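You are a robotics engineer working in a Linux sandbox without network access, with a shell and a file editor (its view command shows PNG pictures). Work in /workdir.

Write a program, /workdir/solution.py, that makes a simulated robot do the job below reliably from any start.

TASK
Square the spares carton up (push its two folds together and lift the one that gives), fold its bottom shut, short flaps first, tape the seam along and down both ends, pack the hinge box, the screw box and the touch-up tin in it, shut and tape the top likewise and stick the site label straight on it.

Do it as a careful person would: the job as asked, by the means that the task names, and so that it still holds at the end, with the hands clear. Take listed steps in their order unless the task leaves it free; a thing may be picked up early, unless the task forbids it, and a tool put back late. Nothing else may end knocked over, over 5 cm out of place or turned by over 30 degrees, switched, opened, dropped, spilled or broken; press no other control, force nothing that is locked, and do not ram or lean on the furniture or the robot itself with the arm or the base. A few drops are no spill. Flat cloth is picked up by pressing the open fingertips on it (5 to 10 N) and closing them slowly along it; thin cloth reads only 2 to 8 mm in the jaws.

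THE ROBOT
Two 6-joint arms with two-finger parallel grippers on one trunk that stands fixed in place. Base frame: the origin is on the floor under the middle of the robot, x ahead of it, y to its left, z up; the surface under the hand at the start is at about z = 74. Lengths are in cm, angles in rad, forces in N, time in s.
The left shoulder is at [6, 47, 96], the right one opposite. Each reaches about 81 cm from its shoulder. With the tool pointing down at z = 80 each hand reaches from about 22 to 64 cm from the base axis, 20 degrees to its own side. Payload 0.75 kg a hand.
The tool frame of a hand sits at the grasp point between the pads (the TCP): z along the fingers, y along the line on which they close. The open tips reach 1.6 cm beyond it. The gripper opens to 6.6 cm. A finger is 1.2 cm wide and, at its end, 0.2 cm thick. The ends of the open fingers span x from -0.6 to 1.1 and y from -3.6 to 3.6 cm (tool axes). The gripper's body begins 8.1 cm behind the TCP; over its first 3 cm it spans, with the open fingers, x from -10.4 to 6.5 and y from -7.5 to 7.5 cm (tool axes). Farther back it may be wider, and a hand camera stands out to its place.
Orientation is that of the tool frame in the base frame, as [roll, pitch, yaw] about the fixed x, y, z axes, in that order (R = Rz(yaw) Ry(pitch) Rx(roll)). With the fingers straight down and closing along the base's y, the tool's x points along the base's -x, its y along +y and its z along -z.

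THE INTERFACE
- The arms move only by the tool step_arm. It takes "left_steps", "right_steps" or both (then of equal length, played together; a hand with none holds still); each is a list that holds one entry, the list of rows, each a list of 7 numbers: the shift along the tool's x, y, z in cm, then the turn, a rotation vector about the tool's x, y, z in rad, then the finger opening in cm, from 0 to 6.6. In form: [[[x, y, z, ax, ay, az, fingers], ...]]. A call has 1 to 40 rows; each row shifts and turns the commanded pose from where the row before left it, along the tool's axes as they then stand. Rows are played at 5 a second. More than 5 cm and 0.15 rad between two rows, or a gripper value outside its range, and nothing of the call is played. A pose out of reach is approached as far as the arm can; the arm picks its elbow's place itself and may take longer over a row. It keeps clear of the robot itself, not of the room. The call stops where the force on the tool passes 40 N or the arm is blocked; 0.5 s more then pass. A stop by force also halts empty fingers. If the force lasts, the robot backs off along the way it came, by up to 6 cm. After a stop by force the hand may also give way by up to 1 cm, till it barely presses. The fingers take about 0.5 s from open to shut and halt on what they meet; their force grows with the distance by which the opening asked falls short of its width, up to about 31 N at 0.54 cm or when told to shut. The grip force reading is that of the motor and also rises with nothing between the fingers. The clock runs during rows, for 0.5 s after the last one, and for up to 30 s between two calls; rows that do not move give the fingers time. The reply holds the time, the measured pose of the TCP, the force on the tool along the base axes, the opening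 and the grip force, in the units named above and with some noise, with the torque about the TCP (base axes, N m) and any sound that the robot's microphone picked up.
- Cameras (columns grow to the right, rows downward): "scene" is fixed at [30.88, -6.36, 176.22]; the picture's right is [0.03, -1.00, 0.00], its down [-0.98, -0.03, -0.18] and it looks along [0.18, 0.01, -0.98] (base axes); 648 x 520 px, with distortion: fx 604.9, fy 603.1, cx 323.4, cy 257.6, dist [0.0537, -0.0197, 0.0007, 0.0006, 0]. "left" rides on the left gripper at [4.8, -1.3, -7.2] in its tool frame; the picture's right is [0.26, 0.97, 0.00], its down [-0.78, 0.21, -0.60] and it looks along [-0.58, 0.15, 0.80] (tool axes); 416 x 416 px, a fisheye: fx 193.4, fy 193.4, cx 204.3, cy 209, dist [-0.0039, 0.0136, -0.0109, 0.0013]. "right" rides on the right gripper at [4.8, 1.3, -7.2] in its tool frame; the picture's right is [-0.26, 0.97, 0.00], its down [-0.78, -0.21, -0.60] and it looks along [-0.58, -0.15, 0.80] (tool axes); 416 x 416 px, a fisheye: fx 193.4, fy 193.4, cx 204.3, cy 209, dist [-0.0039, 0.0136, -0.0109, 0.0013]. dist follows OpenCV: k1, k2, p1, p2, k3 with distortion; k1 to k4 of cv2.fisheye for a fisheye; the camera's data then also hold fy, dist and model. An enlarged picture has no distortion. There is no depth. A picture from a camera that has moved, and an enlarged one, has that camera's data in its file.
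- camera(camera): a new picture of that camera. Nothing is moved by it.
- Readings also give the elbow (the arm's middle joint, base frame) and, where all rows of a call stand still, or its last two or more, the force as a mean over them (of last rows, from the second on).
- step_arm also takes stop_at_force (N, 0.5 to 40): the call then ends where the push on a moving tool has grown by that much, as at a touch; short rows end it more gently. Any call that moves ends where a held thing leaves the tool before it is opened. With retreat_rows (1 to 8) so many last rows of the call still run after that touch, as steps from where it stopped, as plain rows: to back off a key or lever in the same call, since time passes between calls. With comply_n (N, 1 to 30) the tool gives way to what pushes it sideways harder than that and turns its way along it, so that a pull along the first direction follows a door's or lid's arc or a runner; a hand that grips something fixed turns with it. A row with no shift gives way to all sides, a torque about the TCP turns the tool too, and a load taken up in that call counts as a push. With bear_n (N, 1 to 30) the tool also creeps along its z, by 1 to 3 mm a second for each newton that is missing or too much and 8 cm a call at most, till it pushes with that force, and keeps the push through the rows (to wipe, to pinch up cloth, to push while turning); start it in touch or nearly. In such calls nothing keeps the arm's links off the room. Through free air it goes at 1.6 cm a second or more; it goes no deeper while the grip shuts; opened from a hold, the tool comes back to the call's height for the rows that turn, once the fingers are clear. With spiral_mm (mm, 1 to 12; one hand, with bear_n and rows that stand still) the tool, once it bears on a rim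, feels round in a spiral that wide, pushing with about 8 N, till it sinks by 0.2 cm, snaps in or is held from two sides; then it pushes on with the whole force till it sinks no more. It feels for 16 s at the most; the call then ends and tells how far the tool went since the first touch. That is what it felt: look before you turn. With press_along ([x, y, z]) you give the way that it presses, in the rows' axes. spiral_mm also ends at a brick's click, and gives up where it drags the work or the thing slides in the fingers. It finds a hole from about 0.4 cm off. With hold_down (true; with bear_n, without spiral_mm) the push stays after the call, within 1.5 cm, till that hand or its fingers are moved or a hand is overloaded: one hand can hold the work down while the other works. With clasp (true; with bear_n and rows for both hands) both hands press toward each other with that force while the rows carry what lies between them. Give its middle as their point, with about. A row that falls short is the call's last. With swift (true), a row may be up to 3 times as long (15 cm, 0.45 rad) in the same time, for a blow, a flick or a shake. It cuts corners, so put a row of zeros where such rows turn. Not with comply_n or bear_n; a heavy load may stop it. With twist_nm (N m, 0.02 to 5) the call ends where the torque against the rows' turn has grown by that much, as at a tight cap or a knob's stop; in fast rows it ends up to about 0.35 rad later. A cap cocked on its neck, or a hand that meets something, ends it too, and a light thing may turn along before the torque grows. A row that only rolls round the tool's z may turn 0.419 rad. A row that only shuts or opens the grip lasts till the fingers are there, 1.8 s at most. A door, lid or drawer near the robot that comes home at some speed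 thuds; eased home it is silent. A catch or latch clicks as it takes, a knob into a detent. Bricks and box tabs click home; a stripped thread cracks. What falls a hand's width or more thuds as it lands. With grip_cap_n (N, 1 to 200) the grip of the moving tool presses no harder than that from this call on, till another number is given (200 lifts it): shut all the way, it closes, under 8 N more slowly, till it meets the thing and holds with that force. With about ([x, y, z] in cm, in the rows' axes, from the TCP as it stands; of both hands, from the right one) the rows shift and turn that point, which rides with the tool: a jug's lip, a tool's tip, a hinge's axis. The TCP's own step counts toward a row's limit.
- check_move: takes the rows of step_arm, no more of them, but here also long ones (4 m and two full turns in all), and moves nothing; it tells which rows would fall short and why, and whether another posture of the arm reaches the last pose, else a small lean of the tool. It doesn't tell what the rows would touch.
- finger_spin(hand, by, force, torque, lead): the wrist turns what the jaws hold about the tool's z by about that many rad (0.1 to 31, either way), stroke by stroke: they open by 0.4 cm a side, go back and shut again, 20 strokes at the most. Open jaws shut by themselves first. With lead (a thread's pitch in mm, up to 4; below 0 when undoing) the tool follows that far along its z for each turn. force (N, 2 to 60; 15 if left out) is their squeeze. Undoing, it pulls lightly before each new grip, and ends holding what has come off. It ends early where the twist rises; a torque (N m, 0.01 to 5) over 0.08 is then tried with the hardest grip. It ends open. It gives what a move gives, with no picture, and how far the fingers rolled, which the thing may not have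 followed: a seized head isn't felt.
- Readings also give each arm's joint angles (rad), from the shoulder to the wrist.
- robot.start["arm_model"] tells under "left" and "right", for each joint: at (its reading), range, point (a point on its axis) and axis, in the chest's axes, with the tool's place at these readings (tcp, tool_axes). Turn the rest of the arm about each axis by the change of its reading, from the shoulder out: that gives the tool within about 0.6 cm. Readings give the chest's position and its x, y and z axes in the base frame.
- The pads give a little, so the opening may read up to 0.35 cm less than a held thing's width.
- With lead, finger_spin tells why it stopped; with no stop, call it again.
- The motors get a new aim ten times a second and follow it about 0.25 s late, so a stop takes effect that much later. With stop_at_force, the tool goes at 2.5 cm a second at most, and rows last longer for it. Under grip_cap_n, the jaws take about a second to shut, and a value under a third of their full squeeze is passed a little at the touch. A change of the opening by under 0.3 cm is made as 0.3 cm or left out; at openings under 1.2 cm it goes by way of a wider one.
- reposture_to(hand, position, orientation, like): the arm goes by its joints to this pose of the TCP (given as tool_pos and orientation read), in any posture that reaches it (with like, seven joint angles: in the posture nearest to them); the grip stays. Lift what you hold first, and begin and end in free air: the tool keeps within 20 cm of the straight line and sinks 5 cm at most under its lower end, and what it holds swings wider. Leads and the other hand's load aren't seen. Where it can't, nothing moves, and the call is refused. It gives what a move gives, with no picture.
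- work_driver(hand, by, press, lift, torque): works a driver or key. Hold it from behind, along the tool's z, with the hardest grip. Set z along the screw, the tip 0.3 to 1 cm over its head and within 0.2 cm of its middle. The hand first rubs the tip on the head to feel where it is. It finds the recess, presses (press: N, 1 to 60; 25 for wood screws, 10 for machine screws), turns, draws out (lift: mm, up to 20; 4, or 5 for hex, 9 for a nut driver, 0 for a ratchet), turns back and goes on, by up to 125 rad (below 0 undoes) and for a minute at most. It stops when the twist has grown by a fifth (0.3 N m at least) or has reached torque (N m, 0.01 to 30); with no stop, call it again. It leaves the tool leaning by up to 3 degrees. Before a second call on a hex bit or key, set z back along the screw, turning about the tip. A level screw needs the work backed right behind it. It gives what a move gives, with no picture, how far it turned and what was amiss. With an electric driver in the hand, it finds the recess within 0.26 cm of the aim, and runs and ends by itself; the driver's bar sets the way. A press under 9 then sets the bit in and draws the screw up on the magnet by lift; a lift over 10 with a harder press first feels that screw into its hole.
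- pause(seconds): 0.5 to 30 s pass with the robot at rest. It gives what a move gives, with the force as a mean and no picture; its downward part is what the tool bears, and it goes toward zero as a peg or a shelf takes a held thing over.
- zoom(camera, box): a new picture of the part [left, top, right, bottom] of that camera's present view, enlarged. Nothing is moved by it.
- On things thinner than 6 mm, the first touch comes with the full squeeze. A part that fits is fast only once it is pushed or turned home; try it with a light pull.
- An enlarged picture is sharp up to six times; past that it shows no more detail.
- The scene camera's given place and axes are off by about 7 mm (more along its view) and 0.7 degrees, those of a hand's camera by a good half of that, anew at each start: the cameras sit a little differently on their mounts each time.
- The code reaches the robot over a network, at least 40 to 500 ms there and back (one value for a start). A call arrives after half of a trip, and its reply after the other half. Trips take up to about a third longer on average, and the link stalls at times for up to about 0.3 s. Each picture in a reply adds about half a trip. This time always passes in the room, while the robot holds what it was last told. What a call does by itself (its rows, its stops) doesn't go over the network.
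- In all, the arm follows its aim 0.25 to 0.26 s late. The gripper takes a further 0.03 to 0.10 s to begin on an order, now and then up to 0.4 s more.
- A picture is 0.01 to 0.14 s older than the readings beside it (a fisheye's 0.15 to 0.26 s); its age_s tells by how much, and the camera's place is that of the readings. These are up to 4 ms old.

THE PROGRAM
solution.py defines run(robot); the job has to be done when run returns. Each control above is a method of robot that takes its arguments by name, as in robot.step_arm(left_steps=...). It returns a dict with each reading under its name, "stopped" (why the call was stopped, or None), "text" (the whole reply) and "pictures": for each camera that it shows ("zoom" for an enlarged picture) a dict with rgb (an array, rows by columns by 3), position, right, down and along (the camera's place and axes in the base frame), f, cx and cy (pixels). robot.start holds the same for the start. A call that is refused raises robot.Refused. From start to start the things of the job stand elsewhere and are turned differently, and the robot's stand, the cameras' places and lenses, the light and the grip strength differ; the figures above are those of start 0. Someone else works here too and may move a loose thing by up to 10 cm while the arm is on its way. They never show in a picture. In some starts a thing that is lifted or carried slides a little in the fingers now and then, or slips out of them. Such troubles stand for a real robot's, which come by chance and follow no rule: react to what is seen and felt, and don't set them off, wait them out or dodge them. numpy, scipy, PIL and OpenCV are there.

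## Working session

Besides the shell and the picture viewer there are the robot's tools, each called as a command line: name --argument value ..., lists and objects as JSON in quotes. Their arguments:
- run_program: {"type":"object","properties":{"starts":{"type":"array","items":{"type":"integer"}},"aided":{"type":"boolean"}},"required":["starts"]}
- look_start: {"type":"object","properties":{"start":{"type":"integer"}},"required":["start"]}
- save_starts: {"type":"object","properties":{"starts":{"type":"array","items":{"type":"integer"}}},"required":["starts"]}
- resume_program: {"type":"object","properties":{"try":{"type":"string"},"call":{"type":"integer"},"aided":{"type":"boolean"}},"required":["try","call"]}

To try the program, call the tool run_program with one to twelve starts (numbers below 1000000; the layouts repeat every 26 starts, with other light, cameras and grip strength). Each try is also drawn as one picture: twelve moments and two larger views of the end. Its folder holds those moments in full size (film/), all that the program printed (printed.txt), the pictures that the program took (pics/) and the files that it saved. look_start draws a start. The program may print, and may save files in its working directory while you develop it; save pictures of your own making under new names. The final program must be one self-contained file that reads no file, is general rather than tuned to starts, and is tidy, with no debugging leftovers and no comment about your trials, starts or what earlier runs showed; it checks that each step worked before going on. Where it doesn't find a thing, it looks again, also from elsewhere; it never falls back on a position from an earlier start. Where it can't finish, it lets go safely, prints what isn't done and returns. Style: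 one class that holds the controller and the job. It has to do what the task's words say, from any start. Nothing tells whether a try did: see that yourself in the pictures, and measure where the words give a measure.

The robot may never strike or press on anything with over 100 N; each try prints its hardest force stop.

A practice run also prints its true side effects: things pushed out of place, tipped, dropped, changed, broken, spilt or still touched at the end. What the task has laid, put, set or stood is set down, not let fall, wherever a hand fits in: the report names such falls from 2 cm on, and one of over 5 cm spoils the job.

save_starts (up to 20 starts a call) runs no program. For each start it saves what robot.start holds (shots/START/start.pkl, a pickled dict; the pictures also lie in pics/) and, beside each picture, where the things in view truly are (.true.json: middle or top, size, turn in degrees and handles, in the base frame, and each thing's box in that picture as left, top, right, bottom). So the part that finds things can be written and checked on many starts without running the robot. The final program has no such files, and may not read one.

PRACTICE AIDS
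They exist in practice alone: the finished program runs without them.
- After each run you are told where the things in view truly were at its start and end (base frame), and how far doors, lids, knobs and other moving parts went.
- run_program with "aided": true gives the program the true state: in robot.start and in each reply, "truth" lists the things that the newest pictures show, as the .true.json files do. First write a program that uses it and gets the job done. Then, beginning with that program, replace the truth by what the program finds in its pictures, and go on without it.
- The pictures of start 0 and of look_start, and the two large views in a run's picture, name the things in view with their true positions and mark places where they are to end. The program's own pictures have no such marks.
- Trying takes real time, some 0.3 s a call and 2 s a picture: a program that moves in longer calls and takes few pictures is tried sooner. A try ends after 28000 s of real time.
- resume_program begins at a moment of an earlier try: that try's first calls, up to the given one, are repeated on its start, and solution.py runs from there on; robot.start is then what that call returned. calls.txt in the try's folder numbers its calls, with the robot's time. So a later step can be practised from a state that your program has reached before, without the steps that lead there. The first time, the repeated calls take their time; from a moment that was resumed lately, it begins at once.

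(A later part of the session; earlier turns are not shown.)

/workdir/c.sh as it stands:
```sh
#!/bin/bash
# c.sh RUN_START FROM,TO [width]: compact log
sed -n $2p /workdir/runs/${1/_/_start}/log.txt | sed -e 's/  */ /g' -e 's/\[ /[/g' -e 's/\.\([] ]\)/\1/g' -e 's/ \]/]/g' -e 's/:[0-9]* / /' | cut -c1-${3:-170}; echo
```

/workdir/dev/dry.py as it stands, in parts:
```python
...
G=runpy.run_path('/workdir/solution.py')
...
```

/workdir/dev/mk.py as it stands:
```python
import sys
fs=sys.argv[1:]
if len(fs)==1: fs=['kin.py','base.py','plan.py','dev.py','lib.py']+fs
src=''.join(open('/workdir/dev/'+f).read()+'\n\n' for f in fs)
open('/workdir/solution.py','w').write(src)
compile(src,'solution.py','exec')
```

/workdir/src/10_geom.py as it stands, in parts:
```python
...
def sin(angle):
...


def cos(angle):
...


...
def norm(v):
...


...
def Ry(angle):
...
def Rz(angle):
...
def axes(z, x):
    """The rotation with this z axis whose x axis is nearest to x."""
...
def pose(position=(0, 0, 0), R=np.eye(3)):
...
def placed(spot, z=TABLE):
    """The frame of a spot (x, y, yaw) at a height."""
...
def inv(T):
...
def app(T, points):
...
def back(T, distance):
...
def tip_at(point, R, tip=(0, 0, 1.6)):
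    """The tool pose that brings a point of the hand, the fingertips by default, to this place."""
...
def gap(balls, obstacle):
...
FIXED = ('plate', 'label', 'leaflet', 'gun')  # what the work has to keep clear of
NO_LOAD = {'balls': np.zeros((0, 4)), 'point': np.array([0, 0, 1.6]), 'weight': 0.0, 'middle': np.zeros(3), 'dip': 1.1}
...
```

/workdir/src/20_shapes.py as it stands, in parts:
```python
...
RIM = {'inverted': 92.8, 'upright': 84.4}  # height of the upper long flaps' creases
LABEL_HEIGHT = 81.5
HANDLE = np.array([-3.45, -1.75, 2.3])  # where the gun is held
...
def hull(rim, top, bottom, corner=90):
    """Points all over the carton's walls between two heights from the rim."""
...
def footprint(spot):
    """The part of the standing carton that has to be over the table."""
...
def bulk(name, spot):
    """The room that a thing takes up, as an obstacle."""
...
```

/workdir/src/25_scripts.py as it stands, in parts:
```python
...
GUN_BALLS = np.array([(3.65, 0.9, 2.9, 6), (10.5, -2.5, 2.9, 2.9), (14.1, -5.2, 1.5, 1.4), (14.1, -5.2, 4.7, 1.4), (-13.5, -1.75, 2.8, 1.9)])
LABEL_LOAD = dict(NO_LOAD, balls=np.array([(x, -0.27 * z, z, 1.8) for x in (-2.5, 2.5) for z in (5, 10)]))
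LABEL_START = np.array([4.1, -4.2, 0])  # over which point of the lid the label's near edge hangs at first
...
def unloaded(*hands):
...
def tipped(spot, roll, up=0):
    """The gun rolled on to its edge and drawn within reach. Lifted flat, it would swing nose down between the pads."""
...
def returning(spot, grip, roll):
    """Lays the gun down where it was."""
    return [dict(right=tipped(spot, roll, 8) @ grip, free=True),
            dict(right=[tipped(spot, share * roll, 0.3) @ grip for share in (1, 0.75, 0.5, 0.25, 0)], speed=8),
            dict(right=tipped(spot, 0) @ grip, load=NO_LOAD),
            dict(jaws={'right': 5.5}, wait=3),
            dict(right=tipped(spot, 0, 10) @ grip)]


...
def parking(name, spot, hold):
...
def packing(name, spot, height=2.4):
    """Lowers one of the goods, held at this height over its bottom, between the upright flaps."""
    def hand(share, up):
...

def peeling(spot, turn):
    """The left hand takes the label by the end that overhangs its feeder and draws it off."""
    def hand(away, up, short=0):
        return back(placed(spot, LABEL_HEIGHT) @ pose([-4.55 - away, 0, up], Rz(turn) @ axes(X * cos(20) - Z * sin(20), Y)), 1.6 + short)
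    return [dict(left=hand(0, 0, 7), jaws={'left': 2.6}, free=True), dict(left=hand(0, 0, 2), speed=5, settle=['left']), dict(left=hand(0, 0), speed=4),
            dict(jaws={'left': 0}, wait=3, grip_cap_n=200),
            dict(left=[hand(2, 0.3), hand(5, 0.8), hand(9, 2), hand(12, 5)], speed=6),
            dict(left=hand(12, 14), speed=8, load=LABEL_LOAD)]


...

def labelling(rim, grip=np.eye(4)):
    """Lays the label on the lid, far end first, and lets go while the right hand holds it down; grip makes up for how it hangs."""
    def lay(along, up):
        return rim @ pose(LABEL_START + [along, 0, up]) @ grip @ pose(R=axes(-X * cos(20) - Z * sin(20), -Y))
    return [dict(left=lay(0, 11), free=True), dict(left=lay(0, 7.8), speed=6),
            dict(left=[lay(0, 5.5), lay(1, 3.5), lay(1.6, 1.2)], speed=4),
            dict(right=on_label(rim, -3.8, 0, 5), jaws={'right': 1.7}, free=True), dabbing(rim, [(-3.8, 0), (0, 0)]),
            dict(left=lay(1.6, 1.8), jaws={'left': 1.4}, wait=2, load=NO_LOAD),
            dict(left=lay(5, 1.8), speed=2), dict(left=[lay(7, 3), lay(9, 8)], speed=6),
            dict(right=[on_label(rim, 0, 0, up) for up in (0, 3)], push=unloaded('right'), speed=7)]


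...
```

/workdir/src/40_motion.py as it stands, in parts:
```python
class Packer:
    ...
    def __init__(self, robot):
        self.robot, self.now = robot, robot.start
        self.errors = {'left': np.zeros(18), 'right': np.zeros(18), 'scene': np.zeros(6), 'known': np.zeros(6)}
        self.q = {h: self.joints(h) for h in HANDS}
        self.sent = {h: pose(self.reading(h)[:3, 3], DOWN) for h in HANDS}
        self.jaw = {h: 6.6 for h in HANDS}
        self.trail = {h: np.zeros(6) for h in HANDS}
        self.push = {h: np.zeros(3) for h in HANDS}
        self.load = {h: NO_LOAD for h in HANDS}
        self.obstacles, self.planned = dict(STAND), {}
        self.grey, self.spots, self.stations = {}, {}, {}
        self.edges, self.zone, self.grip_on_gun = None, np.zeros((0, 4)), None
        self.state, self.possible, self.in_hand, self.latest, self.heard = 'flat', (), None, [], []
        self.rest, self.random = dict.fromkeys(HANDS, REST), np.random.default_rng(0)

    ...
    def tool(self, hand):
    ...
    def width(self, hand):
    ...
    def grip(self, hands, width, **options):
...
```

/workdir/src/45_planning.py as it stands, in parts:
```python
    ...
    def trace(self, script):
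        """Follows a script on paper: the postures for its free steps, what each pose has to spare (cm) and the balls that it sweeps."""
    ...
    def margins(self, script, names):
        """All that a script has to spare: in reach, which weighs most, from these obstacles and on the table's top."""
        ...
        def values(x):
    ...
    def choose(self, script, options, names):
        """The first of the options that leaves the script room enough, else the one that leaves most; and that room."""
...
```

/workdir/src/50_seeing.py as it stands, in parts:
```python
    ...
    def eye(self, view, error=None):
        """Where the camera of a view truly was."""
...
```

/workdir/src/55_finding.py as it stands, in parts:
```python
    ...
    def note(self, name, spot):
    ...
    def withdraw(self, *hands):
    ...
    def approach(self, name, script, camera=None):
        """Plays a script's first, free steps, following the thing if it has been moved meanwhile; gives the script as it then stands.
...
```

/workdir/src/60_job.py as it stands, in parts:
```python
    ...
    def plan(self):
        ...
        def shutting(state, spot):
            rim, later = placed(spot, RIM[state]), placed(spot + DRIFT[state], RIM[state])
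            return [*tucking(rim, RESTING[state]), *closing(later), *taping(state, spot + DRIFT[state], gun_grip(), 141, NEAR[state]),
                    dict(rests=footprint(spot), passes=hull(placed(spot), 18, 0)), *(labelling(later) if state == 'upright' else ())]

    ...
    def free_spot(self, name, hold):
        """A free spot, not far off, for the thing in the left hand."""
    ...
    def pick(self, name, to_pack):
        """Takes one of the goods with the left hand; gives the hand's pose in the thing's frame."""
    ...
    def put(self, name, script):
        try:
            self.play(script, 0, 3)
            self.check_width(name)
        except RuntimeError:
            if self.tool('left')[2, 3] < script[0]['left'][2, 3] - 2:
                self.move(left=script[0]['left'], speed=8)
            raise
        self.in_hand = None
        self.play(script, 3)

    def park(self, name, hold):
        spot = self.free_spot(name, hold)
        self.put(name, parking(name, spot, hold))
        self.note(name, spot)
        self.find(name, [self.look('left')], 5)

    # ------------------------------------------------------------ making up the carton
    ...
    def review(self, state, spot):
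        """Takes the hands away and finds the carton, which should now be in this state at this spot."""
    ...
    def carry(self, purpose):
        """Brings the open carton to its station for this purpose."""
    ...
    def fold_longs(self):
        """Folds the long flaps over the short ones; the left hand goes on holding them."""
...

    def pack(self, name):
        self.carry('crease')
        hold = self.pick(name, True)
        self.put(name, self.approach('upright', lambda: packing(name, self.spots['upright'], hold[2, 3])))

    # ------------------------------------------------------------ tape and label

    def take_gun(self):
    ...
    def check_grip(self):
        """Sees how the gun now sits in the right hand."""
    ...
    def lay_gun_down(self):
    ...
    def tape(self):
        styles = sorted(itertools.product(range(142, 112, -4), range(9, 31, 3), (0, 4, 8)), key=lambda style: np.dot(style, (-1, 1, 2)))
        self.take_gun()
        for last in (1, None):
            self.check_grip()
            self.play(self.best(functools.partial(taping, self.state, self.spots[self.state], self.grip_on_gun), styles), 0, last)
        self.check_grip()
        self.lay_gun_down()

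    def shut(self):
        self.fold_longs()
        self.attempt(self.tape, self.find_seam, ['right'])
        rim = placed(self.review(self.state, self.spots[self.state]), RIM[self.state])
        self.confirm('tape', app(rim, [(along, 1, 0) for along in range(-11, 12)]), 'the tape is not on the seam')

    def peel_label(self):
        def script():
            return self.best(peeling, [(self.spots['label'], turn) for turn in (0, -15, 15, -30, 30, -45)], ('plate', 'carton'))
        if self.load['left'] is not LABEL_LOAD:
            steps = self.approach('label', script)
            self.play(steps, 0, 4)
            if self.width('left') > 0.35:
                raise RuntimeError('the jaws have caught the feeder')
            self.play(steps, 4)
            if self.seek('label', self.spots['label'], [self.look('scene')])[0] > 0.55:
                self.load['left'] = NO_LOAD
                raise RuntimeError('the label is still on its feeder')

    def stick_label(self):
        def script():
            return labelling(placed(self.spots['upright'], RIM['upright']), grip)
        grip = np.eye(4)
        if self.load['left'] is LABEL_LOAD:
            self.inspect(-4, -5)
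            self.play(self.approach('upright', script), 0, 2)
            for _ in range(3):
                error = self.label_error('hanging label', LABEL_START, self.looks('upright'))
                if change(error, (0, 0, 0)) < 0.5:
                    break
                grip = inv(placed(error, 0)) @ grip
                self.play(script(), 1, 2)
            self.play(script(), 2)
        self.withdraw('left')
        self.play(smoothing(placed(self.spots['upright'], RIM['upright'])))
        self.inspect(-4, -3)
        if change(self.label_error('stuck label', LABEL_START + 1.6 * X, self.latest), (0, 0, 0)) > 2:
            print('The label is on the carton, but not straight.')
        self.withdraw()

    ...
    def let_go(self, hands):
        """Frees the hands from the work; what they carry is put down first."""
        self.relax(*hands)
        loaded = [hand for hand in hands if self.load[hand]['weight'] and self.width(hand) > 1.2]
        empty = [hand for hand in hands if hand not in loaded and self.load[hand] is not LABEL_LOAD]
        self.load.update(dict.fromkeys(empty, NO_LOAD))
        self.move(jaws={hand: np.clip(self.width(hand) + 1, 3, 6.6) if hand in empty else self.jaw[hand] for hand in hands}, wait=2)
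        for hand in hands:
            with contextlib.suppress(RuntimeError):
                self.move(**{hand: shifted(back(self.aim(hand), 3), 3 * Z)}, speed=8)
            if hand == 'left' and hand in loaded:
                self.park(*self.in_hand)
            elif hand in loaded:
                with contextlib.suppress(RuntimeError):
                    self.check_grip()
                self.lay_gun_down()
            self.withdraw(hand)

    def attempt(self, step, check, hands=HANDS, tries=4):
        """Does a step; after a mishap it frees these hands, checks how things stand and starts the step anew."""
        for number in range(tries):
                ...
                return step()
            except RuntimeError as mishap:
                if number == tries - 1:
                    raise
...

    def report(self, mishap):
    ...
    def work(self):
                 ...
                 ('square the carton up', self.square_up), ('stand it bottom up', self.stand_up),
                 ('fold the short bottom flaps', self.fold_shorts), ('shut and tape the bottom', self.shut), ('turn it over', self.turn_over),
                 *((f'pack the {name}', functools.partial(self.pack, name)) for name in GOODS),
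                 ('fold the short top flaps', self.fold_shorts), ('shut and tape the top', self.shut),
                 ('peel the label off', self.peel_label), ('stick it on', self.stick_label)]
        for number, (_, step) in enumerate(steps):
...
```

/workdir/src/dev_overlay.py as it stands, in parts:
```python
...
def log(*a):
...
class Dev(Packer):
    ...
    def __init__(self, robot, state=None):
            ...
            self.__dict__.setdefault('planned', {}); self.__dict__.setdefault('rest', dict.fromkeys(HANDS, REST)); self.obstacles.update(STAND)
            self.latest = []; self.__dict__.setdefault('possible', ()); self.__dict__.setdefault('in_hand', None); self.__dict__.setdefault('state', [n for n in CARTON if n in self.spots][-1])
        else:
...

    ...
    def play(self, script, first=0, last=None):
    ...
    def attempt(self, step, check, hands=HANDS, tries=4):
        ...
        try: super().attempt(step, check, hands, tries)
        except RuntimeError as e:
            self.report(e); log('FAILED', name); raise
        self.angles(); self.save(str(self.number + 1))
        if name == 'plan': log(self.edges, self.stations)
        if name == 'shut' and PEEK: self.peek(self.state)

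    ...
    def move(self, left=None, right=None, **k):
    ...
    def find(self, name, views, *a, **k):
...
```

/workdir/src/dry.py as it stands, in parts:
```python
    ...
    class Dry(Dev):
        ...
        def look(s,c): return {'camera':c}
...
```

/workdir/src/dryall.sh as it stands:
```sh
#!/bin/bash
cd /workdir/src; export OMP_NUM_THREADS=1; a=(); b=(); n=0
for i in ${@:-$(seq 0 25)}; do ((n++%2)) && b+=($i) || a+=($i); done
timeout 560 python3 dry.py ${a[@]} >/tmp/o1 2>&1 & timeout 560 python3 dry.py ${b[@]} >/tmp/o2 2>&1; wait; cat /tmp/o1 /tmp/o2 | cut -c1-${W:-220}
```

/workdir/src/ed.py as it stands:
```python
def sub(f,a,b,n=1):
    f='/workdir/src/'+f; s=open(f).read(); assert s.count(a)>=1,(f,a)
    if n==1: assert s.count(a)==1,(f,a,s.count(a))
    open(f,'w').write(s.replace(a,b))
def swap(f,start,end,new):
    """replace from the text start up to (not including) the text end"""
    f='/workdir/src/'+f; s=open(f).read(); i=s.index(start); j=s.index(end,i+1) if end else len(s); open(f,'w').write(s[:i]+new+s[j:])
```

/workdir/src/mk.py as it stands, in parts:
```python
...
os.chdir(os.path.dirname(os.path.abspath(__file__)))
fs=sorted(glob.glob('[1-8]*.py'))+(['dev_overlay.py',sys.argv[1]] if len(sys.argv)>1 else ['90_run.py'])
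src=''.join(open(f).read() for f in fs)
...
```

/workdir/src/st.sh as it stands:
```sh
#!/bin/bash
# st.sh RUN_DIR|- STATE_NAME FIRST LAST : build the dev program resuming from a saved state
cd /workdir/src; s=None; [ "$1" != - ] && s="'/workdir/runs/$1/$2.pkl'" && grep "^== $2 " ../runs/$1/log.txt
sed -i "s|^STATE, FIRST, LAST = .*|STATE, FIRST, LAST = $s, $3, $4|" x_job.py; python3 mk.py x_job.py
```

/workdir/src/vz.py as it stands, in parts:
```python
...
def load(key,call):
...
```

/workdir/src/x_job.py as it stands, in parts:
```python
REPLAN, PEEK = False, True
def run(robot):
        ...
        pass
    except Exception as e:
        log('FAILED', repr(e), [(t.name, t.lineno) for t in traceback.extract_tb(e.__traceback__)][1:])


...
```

```bash
cd /workdir/src && cat > /tmp/e1.py <<'EOF'
from ed import *
# dropped goods
sub('60_job.py', """    def pack(self, name):
        self.carry('crease')
        hold = self.pick(name, True)
        self.put(name, self.approach('upright', lambda: packing(name, self.spots['upright'], hold[2, 3])))
""", """    def pack(self, name):
        if np.any(np.abs(app(inv(placed(self.spots['upright'])), placed(self.spots[name])[:3, 3])) > (11, 7.5, 1)):
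            self.carry('crease')
            hold = self.pick(name, True)
            self.put(name, self.approach('upright', lambda: packing(name, self.spots['upright'], hold[2, 3])))
""")
sub('60_job.py', """        self.in_hand = None
        self.play(script, 3)

    def park(self, name, hold):
        spot = self.free_spot(name, hold)
        self.put(name, parking(name, spot, hold))
        self.note(name, spot)
        self.find(name, [self.look('left')], 5)
""", """        self.leave(*self.in_hand)
        self.play(script, 3)

    def leave(self, name, hold):
        \"\"\"Notes that the thing which the left hand carried now lies under that hand.\"\"\"
        T, self.in_hand = self.tool('left') @ inv(hold), None
        self.note(name, np.r_[T[:2, 3], math.degrees(math.atan2(T[1, 0], T[0, 0]))])

    def park(self, name, hold):
        self.put(name, parking(name, self.free_spot(name, hold), hold))
        self.find(name, [self.look('left')], 5)
""")
sub('60_job.py', """        self.load.update(dict.fromkeys(empty, NO_LOAD))
""", """        self.load.update(dict.fromkeys(empty, NO_LOAD))
        dropped = self.in_hand if 'left' in empty else None
        if dropped:
            self.leave(*dropped)
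""")
sub('60_job.py', """                self.lay_gun_down()
            self.withdraw(hand)
""", """                self.lay_gun_down()
            self.withdraw(hand)
        if dropped:
            self.find(dropped[0], [self.look('scene')])
""")
sub('60_job.py', """            except RuntimeError as mishap:
                print(f'Stopping""", """            except Exception as mishap:
                print(f'Stopping""")
# tape
sub('60_job.py', """        self.take_gun()
        for last in (1, None):""", """        self.move(push={'left': -26 * Z})
        self.take_gun()
        for last in (1, None):""")
sub('60_job.py', """        self.check_grip()
        self.lay_gun_down()

    def shut(self):
        self.fold_longs()
        self.attempt(self.tape, self.find_seam, ['right'])
""", """
    def shut(self):
        self.fold_longs()
        self.attempt(self.tape, self.find_seam, ['right'])

    def put_gun_back(self):
        if self.load['right']['weight']:
            self.check_grip()
            self.lay_gun_down()
""")
sub('60_job.py', """('shut and tape the bottom', self.shut), ('turn it over', self.turn_over),
""", """('shut and tape the bottom', self.shut),
                 ('lay the gun aside', self.put_gun_back), ('turn the carton over', self.turn_over),
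""")
sub('60_job.py', """('shut and tape the top', self.shut),
""", """('shut and tape the top', self.shut), ('put the gun back', self.put_gun_back),
""")
sub('25_scripts.py', """            dict(right=tipped(spot, 0) @ grip, load=NO_LOAD),
            dict(jaws={'right': 5.5}, wait=3),
""", """            dict(right=tipped(spot, 0, max(0, HANDLE[2] + 0.1 - grip[2, 3])) @ grip, load=NO_LOAD),
            dict(jaws={'right': 3.8}, wait=3),
""")
sub('dev_overlay.py', "self.latest = []; ", "self.latest = []; self.__dict__.setdefault('random', np.random.default_rng(0)); ")
sub('dev_overlay.py', "        except RuntimeError as e:\n            self.report(e); log('FAILED', name); raise", "        except Exception as e:\n            self.report(e); log('FAILED', name); raise")
sub('dev_overlay.py', "if name == 'shut' and PEEK", "if name == 'put_gun_back' and PEEK")
EOF
PYTHONPATH=. python3 /tmp/e1.py && ./st.sh - - 0 99 && cat vz.py | head -20; ls /workdir/runs | tail -20; cd /workdir; ./c.sh 095_45 1,2000 200 | grep -n -A12 "lay_gun" | head -60
```

```text
import sys,glob,pickle,os,time
os.chdir('/workdir/src')
sys.path.insert(0,'/workdir/src')
exec(''.join(open(f).read() for f in sorted(glob.glob('[1-8]*.py'))))
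np.set_printoptions(precision=2, suppress=True, linewidth=220)
STARTS=[31,45,47,49,37,38,42,32,35,28,46,41]
def dumps(s,run='059'): return [pickle.load(open(f,'rb')) for f in sorted(glob.glob(f'/workdir/runs/{run}_start{s}/dump/*.pkl'))]
def show(ims,cols,name='/tmp/a.png'):
    H=max(i.shape[0] for i in ims); W=max(i.shape[1] for i in ims)
    ims=[i if i.ndim==3 else np.dstack([i]*3) for i in ims]
    ims=[np.pad(np.clip(i,0,255).astype(np.uint8),((0,H-i.shape[0]+2),(0,W-i.shape[1]+2),(0,0))) for i in ims]
    while len(ims)%cols: ims.append(ims[0]*0)
    cv2.imwrite(name,np.vstack([np.hstack(ims[i:i+cols]) for i in range(0,len(ims),cols)])[...,::-1])
class R0:
    def __init__(s,now): s.start=now
def setup(ds):
    b=Packer(R0(ds[0]['now'])); vs=[]
    for d in ds:
        b.now=d['now']; vs.append(b.view(d['src'],d['pic']))
    return b,vs
093_start55
093_start63
093_start70
094_start70
095_start28
095_start31
095_start34
095_start35
095_start38
095_start41
095_start42
095_start45
095_start47
095_start49
095_start63
095_start70
096_start31
096_start35
096_start38
096_start42
263:[260] lay_gun_down R p[42.1 -38.9 131.3] e[0.1 -0.3 -0.4] F[4 1 -2] w2.18 roller [-4.7 6 36.6] aim [-4.4 5.8 37] s153
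264:[262] lay_gun_down R p[38.8 -58.4 86.4] e[-0.3 0.1 -0.3] F[-3 3 -1] w2.18 roller [-40.4 31.8 -9.7] aim [-40.8 31.8 -9] s1
265:[263] lay_gun_down R p[39.4 -58.9 76.5] e[0.3 0 0.2] F[5 -2 -6] w2.18 roller [-41.9 33.1 -14.9] aim [-41.6 33.2 -15.4] s-1
266:[264] lay_gun_down R p[39.4 -58.9 76.4] e[0.3 -0.1 0.4] F[-0 1 15] w2.18
267- NOTE 265 stopped in row 1 (right hand) the force on the tool passed its limit at 40 N (the readings are from after the stop); the commanded pose is now the measured one
268:[265] lay_gun_down R p[39.3 -59.1 76.3] e[0 0 0] F[-2 -1 -1] w4.1
269-TROUBLE a move ended early stopped in row 1 (right hand): the force on the tool passed its limit at 40 N (the readings are from after the stop); the commanded pose is now the measured one [('tape', 19
270- T bbf=90 fbf=90 lbf=90 rbf=90 ltf=1 bw=92 lw=88 rw=88 | inside [37.9, -12.3, 92.1] y-30.0 tNone | spares [33.6, -19.9, 87.6] y-30.0 t90
271-[267] let_go R p[39.3 -59 76.3] e[0 0 -0] F[2 -1 11] w5.54
272-[268] let_go R p[39.3 -59.1 76.3] e[0 -0 -0] F[0 -2 8] w6.47
273-[269] let_go R p[39.4 -59 82.6] e[0.2 0.1 0.3] F[-0 0 -4] w6.55
274-[270] let_go R p[31 -41.7 111.2] e[-0.2 0.3 -0.1] F[1 -0 -3] w6.55
275-[271] inspect R p[40.9 -18.5 108.9] e[-0 0.2 -0.2] F[-5 -4 -4] w6.55
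276- find inverted share [0.84] [38.5 -12.6 150.5 87.3 90 90 90 90] true [37.9 -12.3 150 88.2 90 90 90.2 90.3]
277- confirm lit card 99999999
278- seam right [0.23 -2.7 2.75]
279- seam scene [0.47 -2.76 -0.5]
280-[275] take_gun R p[39.8 -58.7 86.3] e[-0.3 0.2 -0] F[5 -2 -1] w5.54
--
309:[304] lay_gun_down R p[40.3 -33.7 133.3] e[0.4 -0.5 -0.3] F[4 1 -3] w2.18 roller [3.2 9.7 46.3] aim [3.9 9.7 46.5] s-168
310:[306] lay_gun_down R p[39.3 -58 86.2] e[-0.4 0.1 -0.6] F[-1 1 -2] w2.18 roller [-39.6 32.5 -10.1] aim [-40.1 32.4 -9] s2
311:[307] lay_gun_down R p[40 -58.5 76.7] e[0.3 -0 0.4] F[6 -2 -8] w2.18 roller [-41.1 33.9 -14.7] aim [-40.9 33.8 -15.4] s-1
312:[308] lay_gun_down R p[39.9 -58.5 76.3] e[0.2 -0.1 0.3] F[-2 1 11] w2.18
313:[309] lay_gun_down R p[39.8 -58.7 76.3] e[0.1 -0.3 0.3] F[-2 -1 7] w5.46
314:[310] lay_gun_down R p[39.9 -58.5 86.4] e[0.2 -0 0.4] F[0 0 -3] w5.5
315-[311] let_go R p[30.9 -41.8 111.1] e[-0.3 0.1 -0.2] F[1 1 -2] w5.5
316-[312] inspect R p[41.6 -18.6 109] e[0.3 -0.1 -0.1] F[-6 -5 -3] w6.59
317- find inverted share [0.95] [35.3 -10.6 153.5 87.3 90 90 90 90] true [34.7 -10.3 153 88.2 90 90 90.2 90.3]
318- confirm lit card 99999999
319- seam right [0.41 -3 -0.5]
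320- seam scene [0.78 -2.7 -0.5]
321-[316] take_gun R p[39.6 -58.2 86.3] e[-0.3 0.3 -0] F[4 -1 -1] w5.5
322-[317] take_gun R p[39.6 -58.5 82.2] e[-0.3 -0 -0.1] F[1 -0 2] w5.5
323- find gun share [0.67 0.68] [43.8 -56 -6.9] true [43.3 -55.7 -7]
324-[319] take_gun R p[31.2 -42 111.3] e[-0.1 -0 0] F[0 -0 -4] w5.5
325- find gun share [0.84] [43.7 -56 -6.3] true [43.3 -55.7 -7]
326-[322] take_gun R p[39.8 -57.1 86] e[-0.2 0.3 -0.3] F[0 -0 2] w5.5
--
355:[351] lay_gun_down R p[40 -33.4 133.3] e[-0 0.1 -0.3] F[5 1 -2] w2.18 roller [0.3 9.6 46.7] aim [0.2 9.8 47.2] s-166
356:[353] lay_gun_down R p[39.4 -56.9 86.2] e[-0.4 0.1 -0.6] F[2 0 -3] w2.18 roller [-41.6 35.5 -10] aim [-42.1 35.5 -9] s1
357:[354] lay_gun_down R p[40.2 -57.2 76.8] e[0.4 0 0.4] F[3 -1 -6] w2.18 roller [-43 36.9 -14.7] aim [-42.6 37 -15.4] s-1
358:[355] lay_gun_down R p[40.1 -57.2 76.4] e[0.3 -0 0.3] F[1 -1 8] w2.18
359:[356] lay_gun_down R p[39.9 -57.3 76.2] e[0.1 -0.1 0.2] F[1 -2 5] w5.46
360:[357] lay_gun_down R p[40 -57.3 86.4] e[0.2 -0.1 0.4] F[-0 -0 -4] w5.5
361-[358] let_go R p[31.1 -42 111.3] e[-0.1 -0 -0] F[1 0 -2] w5.5
362-[359] inspect R p[38.5 -16.1 108.9] e[-0 0.2 -0.2] F[-5 -4 -4] w6.59
363- find inverted share [0.82] [32.5 -7.7 160.9 87.3 90 90 90 90] true [31.8 -7.5 161 88.2 89.9 89.9 90.1 90.2]
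364- confirm lit card 99999999
365- seam right [0.33 -2.88 0.5]
366- seam scene [0.81 -2.82 1.5]
367-[363] take_gun R p[39.6 -56.9 86.2] e[-0.4 0.4 -0.1] F[6 -2 -2] w5.5
368-[364] take_gun R p[39.9 -57.3 82.1] e[-0.1 -0.1 -0.2] F[0 1 2] w5.5
369- find gun share [0.73 0.75] [44.1 -55.5 -8.3] true [43.5 -55.3 -8]
370-[366] take_gun R p[40.5 -56.8 82.3] e[0.1 -0 -0] F[-4 1 0] w5.5
371-[367] take_gun R p[40.3 -56.6 76.4] e[-0.1 0.2 0.1] F[0 -0 2] w5.5
372-[368] take_gun R p[40.3 -56.6 76.3] e[-0.1 0.2 -0] F[2 -1 0] w2.34
```

```bash
cd /workdir/src && cat > /tmp/e1.py <<'EOF'
from ed import *
sub('25_scripts.py', """    return [dict(right=tipped(spot, roll, 8) @ grip, free=True),
            dict(right=[tipped(spot, share * roll, 0.3) @ grip for share in (1, 0.75, 0.5, 0.25, 0)], speed=8),
            dict(right=tipped(spot, 0, max(0, HANDLE[2] + 0.1 - grip[2, 3])) @ grip, load=NO_LOAD),
""", """    up = max(0, HANDLE[2] - grip[2, 3])
    return [dict(right=tipped(spot, roll, 8) @ grip, free=True),
            dict(right=[tipped(spot, share * roll, up + 0.3) @ grip for share in (1, 0.75, 0.5, 0.25, 0)], speed=8),
            dict(right=tipped(spot, 0, up) @ grip, load=NO_LOAD),
""")
EOF
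PYTHONPATH=. python3 /tmp/e1.py && ./st.sh - - 0 99 && cat > dry_extra.py <<'EOF'
def _peel(s, old=Dry.peel_label):
    G['log']('  tight PEEL', s.spots['upright'][:3].round(1), s.spots['label'].round(1), [round(s.margins(G['peeling'](s.spots['label'], t), ('plate','carton')).min(),1) for t in (0,-15,15,-30,30,-45)])
    return old(s)
Dry.peel_label=_peel
EOF
W=200 ./dryall.sh
```

```text
0 854 s cpu 17 
    tight carry:1867 c4screw box=0.0 c4tin=-0.2 
    tight PEEL [ 43.2 -11.4 145.8] [60.5 13.   0. ] [np.float64(-0.1), np.float64(3.0), np.float64(-1.1), np.float64(2.0), np.float64(-1.2), np.float64(6.5)]
2 837 s cpu 28 
    tight carry:1867 c4screw box=0.0 c4tin=-0.2 
    tight PEEL [ 38.6 -14.1 140.8] [53.5 21.7 -6. ] [np.float64(3.0), np.float64(3.5), np.float64(3.0), np.float64(3.5), np.float64(3.6), np.float64(4.2)]
4 843 s cpu 18 
    tight carry:1867 c4screw box=0.0 
    tight PEEL [ 41.3  -9.5 148.4] [58.8 15.1 -7. ] [np.float64(2.6), np.float64(6.0), np.float64(0.4), np.float64(7.2), np.float64(-0.2), np.float64(8.0)]
6 852 s cpu 19 
    tight carry:1867 c4screw box=0.0 c4tin=-0.2 
    tight PEEL [ 40.7 -13.6 144.3] [60.2  9.5  0. ] [np.float64(-0.5), np.float64(1.6), np.float64(-1.1), np.float64(5.1), np.float64(-2.1), np.float64(5.8)]
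8 831 s cpu 22 
    tight bring_flat:1789 c7leaflet=-0.4 
    tight carry:1867 c4screw box=0.0 
    tight PEEL [ 39.2 -10.4 143.8] [53.5 14.7 -1. ] [np.float64(0.3), np.float64(3.2), np.float64(-1.3), np.float64(3.0), np.float64(-1.4), np.float64(3.8)]
10 808 s cpu 21 
    tight carry:1867 c4screw box=0.0 c4tin=-0.2 
    tight PEEL [ 40.2 -13.5 142.2] [55.5 13.   0. ] [np.float64(1.2), np.float64(3.9), np.float64(-0.9), np.float64(4.3), np.float64(-1.2), np.float64(5.1)]
12 836 s cpu 20 
    tight carry:1867 c4screw box=0.0 
    tight PEEL [ 44.1 -11.  143.7] [ 63.1   5.3 -21. ] [np.float64(0.0), np.float64(2.9), np.float64(-1.6), np.float64(6.5), np.float64(-2.2), np.float64(6.0)]
14 841 s cpu 26 
    tight carry:1867 c4screw box=0.0 c4tin=-0.2 
    tight PEEL [ 40.6 -14.2 144.2] [55.5 13.   0. ] [np.float64(2.0), np.float64(3.9), np.float64(-0.4), np.float64(4.3), np.float64(-0.8), np.float64(5.1)]
16 837 s cpu 27 
    tight bring_flat:1789 c2leaflet=-0.5 
    tight carry:1867 c4screw box=0.0 
    tight PEEL [ 40.5  -5.3 148.8] [56.3  9.8 32. ] [np.float64(-8.8), np.float64(-5.7), np.float64(-30.7), np.float64(-4.8), np.float64(-48.7), np.float64(-3.0)]
18 827 s cpu 17 
    tight carry:1867 c4screw box=0.0 c4tin=-0.2 
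    tight PEEL [ 41.2  -9.7 148.7] [58.2 20.2 -5. ] [np.float64(4.9), np.float64(5.6), np.float64(3.2), np.float64(6.7), np.float64(1.4), np.float64(7.3)]
20 844 s cpu 18 
    tight carry:1867 c4screw box=0.0 
    tight PEEL [ 44.1 -11.  143.7] [60.5 18.   0. ] [np.float64(3.9), np.float64(6.8), np.float64(0.9), np.float64(7.8), np.float64(0.2), np.float64(5.0)]
22 832 s cpu 19 
    tight carry:1867 c4screw box=0.0 
    tight PEEL [ 41.2  -9.7 148.7] [ 53.7  27.2 -13. ] [np.float64(3.4), np.float64(3.8), np.float64(3.1), np.float64(4.1), np.float64(3.5), np.float64(5.0)]
24 786 s cpu 15 
    tight carry:1867 c4screw box=0.0 c4tin=-0.2 
    tight PEEL [ 43.3 -11.2 145.6] [64.6 18.8  0. ] [np.float64(5.3), np.float64(8.7), np.float64(3.2), np.float64(6.7), np.float64(2.5), np.float64(7.9)]
1 816 s cpu 23 
    tight carry:1867 c4screw box=0.0 c4tin=-0.2 
    tight PEEL [ 40.3 -13.5 143.4] [55.5 23.   0. ] [np.float64(3.6), np.float64(3.9), np.float64(3.9), np.float64(4.8), np.float64(3.8), np.float64(5.1)]
3 819 s cpu 19 
    tight carry:1867 c4screw box=0.0 
    tight PEEL [ 40.   -3.8 148.5] [ 56.5  17.7 -14. ] [np.float64(1.9), np.float64(5.3), np.float64(-0.5), np.float64(5.1), np.float64(-1.3), np.float64(7.1)]
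5 874 s cpu 28 
    tight fold_longs:1884 l11plate#10=-0.5 r10sing=0.6 
    tight tape:1957 r26plate#24=-1.0 
    tight PEEL [ 37.7   2.8 148.3] [52.  13.2  3. ] [np.float64(-5.1), np.float64(-4.2), np.float64(-6.3), np.float64(-3.0), np.float64(-6.5), np.float64(-2.7)]
7 831 s cpu 25 
    tight carry:1867 c4screw box=0.0 c4tin=-0.2 
    tight PEEL [ 40.6 -14.2 144.2] [55.5 13.   0. ] [np.float64(2.0), np.float64(3.9), np.float64(-0.4), np.float64(4.3), np.float64(-0.8), np.float64(5.1)]
9 818 s cpu 23 
    tight carry:1867 c4screw box=0.0 c4tin=-0.2 
    tight PEEL [ 38.5 -15.6 139.7] [50.5 23.   0. ] [np.float64(0.5), np.float64(0.9), np.float64(0.9), np.float64(1.3), np.float64(2.1), np.float64(1.5)]
11 878 s cpu 23 
    tight fold_longs:1884 l11plate#10=-0.5 r10sing=0.6 
    tight tape:1957 r0leaflet#21=-1.3 r1leaflet#21=-1.4 r2leaflet#21=-1.3 r24plate#14=-0.3 r26plate#24=-1.0 
    tight PEEL [ 37.7   2.9 148.3] [62.6  4.6 35. ] [np.float64(-37.4), np.float64(-31.0), np.float64(-60.0), np.float64(-6.2), np.float64(-84.8), np.float64(-6.2)]
13 799 s cpu 17 
    tight carry:1867 c4screw box=0.0 
    tight PEEL [ 44.1 -11.  143.7] [60.9 14.   6. ] [np.float64(-1.2), np.float64(1.3), np.float64(-1.4), np.float64(4.7), np.float64(-1.6), np.float64(6.3)]
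15 857 s cpu 28 
    tight carry:1867 c4screw box=0.0 c4tin=-0.2 
    tight tape:1957 r26plate#24=-0.3 
    tight PEEL [ 38.2 -12.8 142.7] [ 61.9  16.9 -19. ] [np.float64(7.4), np.float64(7.4), np.float64(8.0), np.float64(10.3), np.float64(5.6), np.float64(10.6)]
17 806 s cpu 16 
    tight carry:1867 c4screw box=0.0 
    tight PEEL [ 44.1 -11.  143.7] [60. 12. -9.] [np.float64(0.9), np.float64(4.2), np.float64(-1.0), np.float64(6.8), np.float64(-1.4), np.float64(7.1)]
19 861 s cpu 32 
    tight lever:1802 r3gun#9=-0.4 
    tight stand_up:1859 r2plate#18=-0.4 
    tight carry:1867 c4screw box=0.0 c4tin=-0.2 
    tight PEEL [ 39.3 -13.4 142.1] [51.7  8.   8. ] [np.float64(-2.2), np.float64(-1.8), np.float64(-2.6), np.float64(1.2), np.float64(-11.7), np.float64(2.2)]
21 841 s cpu 18 
    tight carry:1867 c4screw box=0.0 
    tight PEEL [ 40.7  -6.2 148.7] [55.5  8.   0. ] [np.float64(-3.0), np.float64(-2.2), np.float64(-3.9), np.float64(-2.0), np.float64(-5.7), np.float64(0.6)]
23 853 s cpu 24 
    tight carry:1867 c4screw box=0.0 c4tin=-0.2 
    tight PEEL [ 43.9 -11.4 144.2] [55.9  1.4 -5. ] [np.float64(-3.3), np.float64(-2.2), np.float64(-4.3), np.float64(-1.3), np.float64(-30.0), np.float64(0.6)]
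25 850 s cpu 14 
    tight carry:1867 c4screw box=0.0 
    tight PEEL [ 43.7 -10.  144.4] [57.4 15.6  5. ] [np.float64(-0.9), np.float64(2.2), np.float64(-1.6), np.float64(5.5), np.float64(-1.5), np.float64(6.2)]
```

```bash
cd /workdir/src && cat > /tmp/e1.py <<'EOF'
from ed import *
sub('25_scripts.py', "[(x, -0.27 * z, z, 1.8) for x in (-2.5, 2.5) for z in (5, 10)]", "[(x, -0.27 * z, z, 1.8) for z in (5, 10) for x in (-2.5, 2.5, 2 + z / 2)]")
sub('25_scripts.py', '''def peeling(spot, turn):
    """The left hand takes the label by the end that overhangs its feeder and draws it off."""
    def hand(away, up, short=0):
        return back(placed(spot, LABEL_HEIGHT) @ pose([-4.55 - away, 0, up], Rz(turn) @ axes(X * cos(20) - Z * sin(20), Y)), 1.6 + short)
''', '''def drawing(start, end):
    """The right hand presses on the lid of the taped carton and draws it along."""
    def hand(spot, up):
        return placed(spot, RIM['upright']) @ tip_at([0, -1.5, up], axes(-Z * cos(12) - Y * sin(12), Y), (0.6, 0, 1.6))
    return [dict(right=hand(start, 4), jaws={'right': 6.6}, free=True),
            dict(right=[hand(start, 0)] * 2, push={'right': [0 * Z, -18 * Z]}, speed=6),
            dict(right=hand(end, 0), speed=5, passes=hull(placed(end), 10.4, 0), rests=footprint(end) - 2 * X),
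            dict(right=[hand(end, up) for up in (0, 5)], push=unloaded('right'))]


def label_grip(turn=-15):
    """The left hand on the end of the label, turned by so much, in a frame at that end with x away from the label."""
    return pose(R=Rz(180) @ Ry(20 / cos(turn))) @ tip_at(1.6 * X, Rz(turn) @ axes(X, Y))


def peeling(spot, grip):
    """The left hand takes the label by the end that overhangs its feeder and draws it off."""
    def hand(away, up, short=0):
        return back(placed(spot, LABEL_HEIGHT) @ pose([-6.05 - away, 0, 0.55 + up], Rz(180)) @ grip, short)
''')
sub('25_scripts.py', '''def labelling(rim, grip=np.eye(4)):
    """Lays the label on the lid, far end first, and lets go while the right hand holds it down; grip makes up for how it hangs."""
    def lay(along, up):
        return rim @ pose(LABEL_START + [along, 0, up]) @ grip @ pose(R=axes(-X * cos(20) - Z * sin(20), -Y))
''', '''def labelling(rim, grip):
    """Lays the label on the lid, far end first, and lets go while the right hand holds it down."""
    def lay(along, up):
        return rim @ pose(LABEL_START + [along, 0, up]) @ grip
''')
sub('60_job.py', "labelling(later) if", "labelling(later, label_grip()) if")
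swap('60_job.py', "    def peel_label(self):", "            self.play(steps, 0, 4)\n            if self.width('left') > 0.35", '''    def clear_feeder(self):
        """Chooses how to take the label, and draws the carton aside if it is in the way of that."""
        def room(spot):
            return gap(swept, bulk('upright', spot))

        def script():
            return drawing(self.spots['upright'], end)
        options = [(self.spots['label'], label_grip(turn)) for turn in (-15, -30, 0, -45)]
        self.grip_on_label = self.choose(peeling, options, ['plate'])[0][1]
        swept = np.vstack(self.trace(peeling(self.spots['label'], self.grip_on_label))[2])
        steps = sorted(itertools.product(range(-8, 9, 2), range(-26, 1, 2)), key=norm)
        for enough in (1.2, 1, 0.5, 0):
            start = self.spots['upright']
            if room(start) > enough:
                return
            ends = [(spot,) for spot in start + np.pad(steps, ((0, 0), (0, 6))) if room(spot) > 3]
            (end,), _ = self.choose(lambda spot: drawing(start, spot) + labelling(placed(spot, RIM['upright']), self.grip_on_label), ends, FIXED)
            self.play(self.approach('upright', script))
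            self.review('upright', end)
        raise RuntimeError('the carton is still in front of the feeder')

    def peel_label(self):
        if self.load['left'] is not LABEL_LOAD:
            self.clear_feeder()
            steps = self.approach('label', lambda: peeling(self.spots['label'], self.grip_on_label))
''')
sub('60_job.py', """RIM['upright']), grip)
        grip = np.eye(4)
""", """RIM['upright']), self.grip_on_label)
""")
sub('60_job.py', "                grip = inv(placed(error, 0)) @ grip\n", "                self.grip_on_label = inv(placed(error, 0)) @ self.grip_on_label\n")
sub('40_motion.py', "self.edges, self.zone, self.grip_on_gun = None, np.zeros((0, 4)), None", "self.edges, self.zone, self.grip_on_gun, self.grip_on_label = None, np.zeros((0, 4)), None, None")
sub('60_job.py', """packing(name, self.spots['upright'], hold[2, 3])))
""", """packing(name, self.spots['upright'], hold[2, 3])))
        del self.obstacles[name]
""")
EOF
PYTHONPATH=. python3 /tmp/e1.py && ./st.sh - - 0 99 && cat > dry_extra.py <<'EOF'
def _peel(s, old=Dry.clear_feeder):
    a=s.spots['upright'][:3].round(1); old(s); g=s.grip_on_label
    G['log']('  tight PEEL', a, s.spots['upright'][:3].round(1), s.spots['label'].round(1), round(np.degrees(np.arcsin(g[1,2]))), round(s.margins(G['peeling'](s.spots['label'], g), ('plate','carton')).min(),1))
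Dry.clear_feeder=_peel
EOF
W=200 ./dryall.sh 5 11 16 19 21 23 9 13 12 6 | grep -v "tight carry"
```

```text
5 884 s cpu 30 
    tight fold_longs:1899 l11plate#10=-0.5 r10sing=0.6 
    tight tape:1973 r0leaflet#21=-1.9 r1leaflet#21=-1.9 r2leaflet#21=-1.7 r3leaflet#21=-0.6 r26plate#24=-1.0 
    tight PEEL [ 37.7   2.9 148.4] [ 45.7  -9.1 148.4] [52.  13.2  3. ] 15 2.2
16 855 s cpu 28 
    tight bring_flat:1804 c2leaflet=-0.5 
    tight PEEL [ 40.5  -5.3 148.8] [ 40.5 -27.3 148.8] [56.3  9.8 32. ] 15 3.1
21 846 s cpu 20 
    tight PEEL [ 40.9  -8.8 147.3] [ 40.9 -16.8 147.3] [55.5  8.   0. ] 15 3.7
9 820 s cpu 24 
    tight PEEL [ 39.1 -14.6 139.7] [ 39.1 -14.6 139.7] [50.5 23.   0. ] 15 0.8
12 837 s cpu 18 
    tight PEEL [ 43.4  -9.6 144.9] [ 43.4  -9.6 144.9] [ 63.1   5.3 -21. ] 15 2.7
11 895 s cpu 25 
    tight fold_longs:1899 l11plate#10=-0.5 r10sing=0.6 
    tight tape:1973 r0leaflet#21=-1.0 r1leaflet#21=-1.1 r2leaflet#21=-0.9 r24plate#14=-0.3 r26plate#24=-1.0 
    tight clear_feeder:2003 c2plate=-2.7 rest2=-1.3 
    tight PEEL [ 37.7   2.9 148.4] [ 31.7 -23.1 148.4] [62.6  4.6 35. ] 30 1.7 
    tight stick_label:2024 l6plate#10=-0.4 l7plate#10=-0.5
19 875 s cpu 28 
    tight lever:1817 r3gun#9=-0.4 
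    tight stand_up:1874 r2plate#18=-0.4 
    tight PEEL [ 39.3 -13.4 142.1] [ 43.3 -17.4 142.1] [51.7  8.   8. ] 15 1.8
23 862 s cpu 25 
    tight PEEL [ 43.9 -11.7 144.4] [ 43.9 -21.7 144.4] [55.9  1.4 -5. ] 15 3.5
13 814 s cpu 16 
    tight PEEL [ 43.4  -9.6 144.9] [ 45.4 -13.6 144.9] [60.9 14.   6. ] 15 4.1
6 853 s cpu 18 
    tight PEEL [ 40.7 -13.5 144.2] [ 40.7 -13.5 144.2] [60.2  9.5  0. ] 15 2.0
```

```bash
cd /workdir/src && cat > /tmp/e1.py <<'EOF'
from ed import *
swap('60_job.py', "    def clear_feeder(self):", "    def peel_label(self):", '''    def clear_feeder(self):
        """Chooses how to take the label, and draws the carton aside if it is in the way of that."""
        def sequel(turn, step):
            return drawing(start, start + step) + labelling(placed(start + step, RIM['upright']), label_grip(turn))

        def roomy(turn, step):
            return gap(swept[turn], bulk('upright', start + step)) > min(3, 1 + norm(step))
        peels = {turn: peeling(self.spots['label'], label_grip(turn)) for turn in (-15, -30, -45)}
        rooms = {turn: min(0.8, self.margins(script, ['plate']).min()) for turn, script in peels.items()}
        swept = {turn: np.vstack(self.trace(peels[turn])[2]) for turn in peels if rooms[turn] == max(rooms.values())}
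        steps = np.pad(list(itertools.product(range(-8, 9, 2), range(-26, 1, 2))), ((0, 0), (0, 6)))
        options = sorted(itertools.product(swept, steps), key=lambda option: norm(option[1]) - 0.6 * option[0])
        for _ in range(4):
            start = self.spots['upright']
            (turn, step), _ = self.choose(sequel, (option for option in options if roomy(*option)), FIXED)
            if not step.any():
                return label_grip(turn)
            self.play(self.approach('upright', lambda: drawing(self.spots['upright'], start + step)))
            self.review('upright', start + step)
        raise RuntimeError('the carton is still in front of the feeder')

''')
sub('60_job.py', "            self.clear_feeder()\n", "            self.grip_on_label = self.clear_feeder()\n")
EOF
PYTHONPATH=. python3 /tmp/e1.py && ./st.sh - - 0 99 && cat > dry_extra.py <<'EOF'
def _peel(s, old=Dry.clear_feeder):
    a=s.spots['upright'][:3].round(1); g=old(s)
    G['log']('  tight PEEL', a, s.spots['upright'][:3].round(1), s.spots['label'].round(1), round(np.degrees(np.arcsin(g[1,2]))), round(s.margins(G['peeling'](s.spots['label'], g), ('plate','carton')).min(),1))
    return g
Dry.clear_feeder=_peel
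EOF
W=200 ./dryall.sh 5 11 16 19 21 23 9 13 | grep -v "tight carry"
```

```text
5 884 s cpu 28 
    tight fold_longs:1899 l11plate#10=-0.5 r10sing=0.6 
    tight tape:1973 r0leaflet#21=-1.9 r1leaflet#21=-1.9 r2leaflet#21=-1.7 r3leaflet#21=-0.6 r26plate#24=-1.0 
    tight PEEL [ 37.7   2.9 148.4] [ 45.7  -9.1 148.4] [52.  13.2  3. ] 15 2.2
16 855 s cpu 21 
    tight bring_flat:1804 c2leaflet=-0.5 
    tight PEEL [ 40.5  -5.3 148.8] [ 40.5 -27.3 148.8] [56.3  9.8 32. ] 15 3.1
21 846 s cpu 24 
    tight PEEL [ 40.9  -8.8 147.3] [ 40.9 -16.8 147.3] [55.5  8.   0. ] 15 3.7
9 820 s cpu 23 
    tight PEEL [ 39.1 -14.6 139.7] [ 39.1 -14.6 139.7] [50.5 23.   0. ] 15 0.8
11 903 s cpu 27 
    tight fold_longs:1899 l11plate#10=-0.5 r10sing=0.6 
    tight tape:1973 r0leaflet#21=-1.0 r1leaflet#21=-1.1 r2leaflet#21=-0.9 r24plate#14=-0.3 r26plate#24=-1.0 
    tight PEEL [ 37.7   2.9 148.4] [ 35.7 -21.1 148.4] [62.6  4.6 35. ] 30 1.5
19 875 s cpu 36 
    tight lever:1817 r3gun#9=-0.4 
    tight stand_up:1874 r2plate#18=-0.4 
    tight PEEL [ 39.3 -13.4 142.1] [ 43.3 -17.4 142.1] [51.7  8.   8. ] 15 1.8
23 862 s cpu 27 
    tight PEEL [ 43.9 -11.7 144.4] [ 43.9 -21.7 144.4] [55.9  1.4 -5. ] 15 3.5
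13 814 s cpu 17 
    tight PEEL [ 43.4  -9.6 144.9] [ 45.4 -13.6 144.9] [60.9 14.   6. ] 15 4.1
```

```bash
cd /workdir/src && cat > /tmp/e1.py <<'EOF'
from ed import *
sub('60_job.py', "return drawing(start, start + step) + labelling(", "return drawing(start, start + step) * bool(step.any()) + labelling(")
EOF
PYTHONPATH=. python3 /tmp/e1.py && ./st.sh - - 0 99 && rm dry_extra.py; df -h /workdir | tail -1; du -sh /workdir/runs; cat /workdir/sum.sh /workdir/c.sh
```

```text
/dev/vda        252G  7.0G   75G   9% /
5.3G	/workdir/runs
#!/bin/bash
# sum.sh RUN [pattern] : troubles per start
for d in /workdir/runs/$1_start*; do echo "=== $(basename $d) $(grep -c . $d/log.txt) lines, $(grep '^####' $d/log.txt | tail -1)"
awk '/^####/{st=$2" "$3} /TROUBLE|FAILED/{print NR": ["st"] "$0}' $d/log.txt | sed -e "s/(the readings are from after the stop); the commanded pose is now the measured one//" -e "s/a move ended early: //" -e "s/the force on the tool passed its limit at//" -e "s/[()']//g" -e "s/TROUBLE//" | cut -c1-${W:-190} | head -${N:-8}; done
#!/bin/bash
# c.sh RUN_START FROM,TO [width]: compact log
sed -n $2p /workdir/runs/${1/_/_start}/log.txt | sed -e 's/  */ /g' -e 's/\[ /[/g' -e 's/\.\([] ]\)/\1/g' -e 's/ \]/]/g' -e 's/:[0-9]* / /' | cut -c1-${3:-170}; echo
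```

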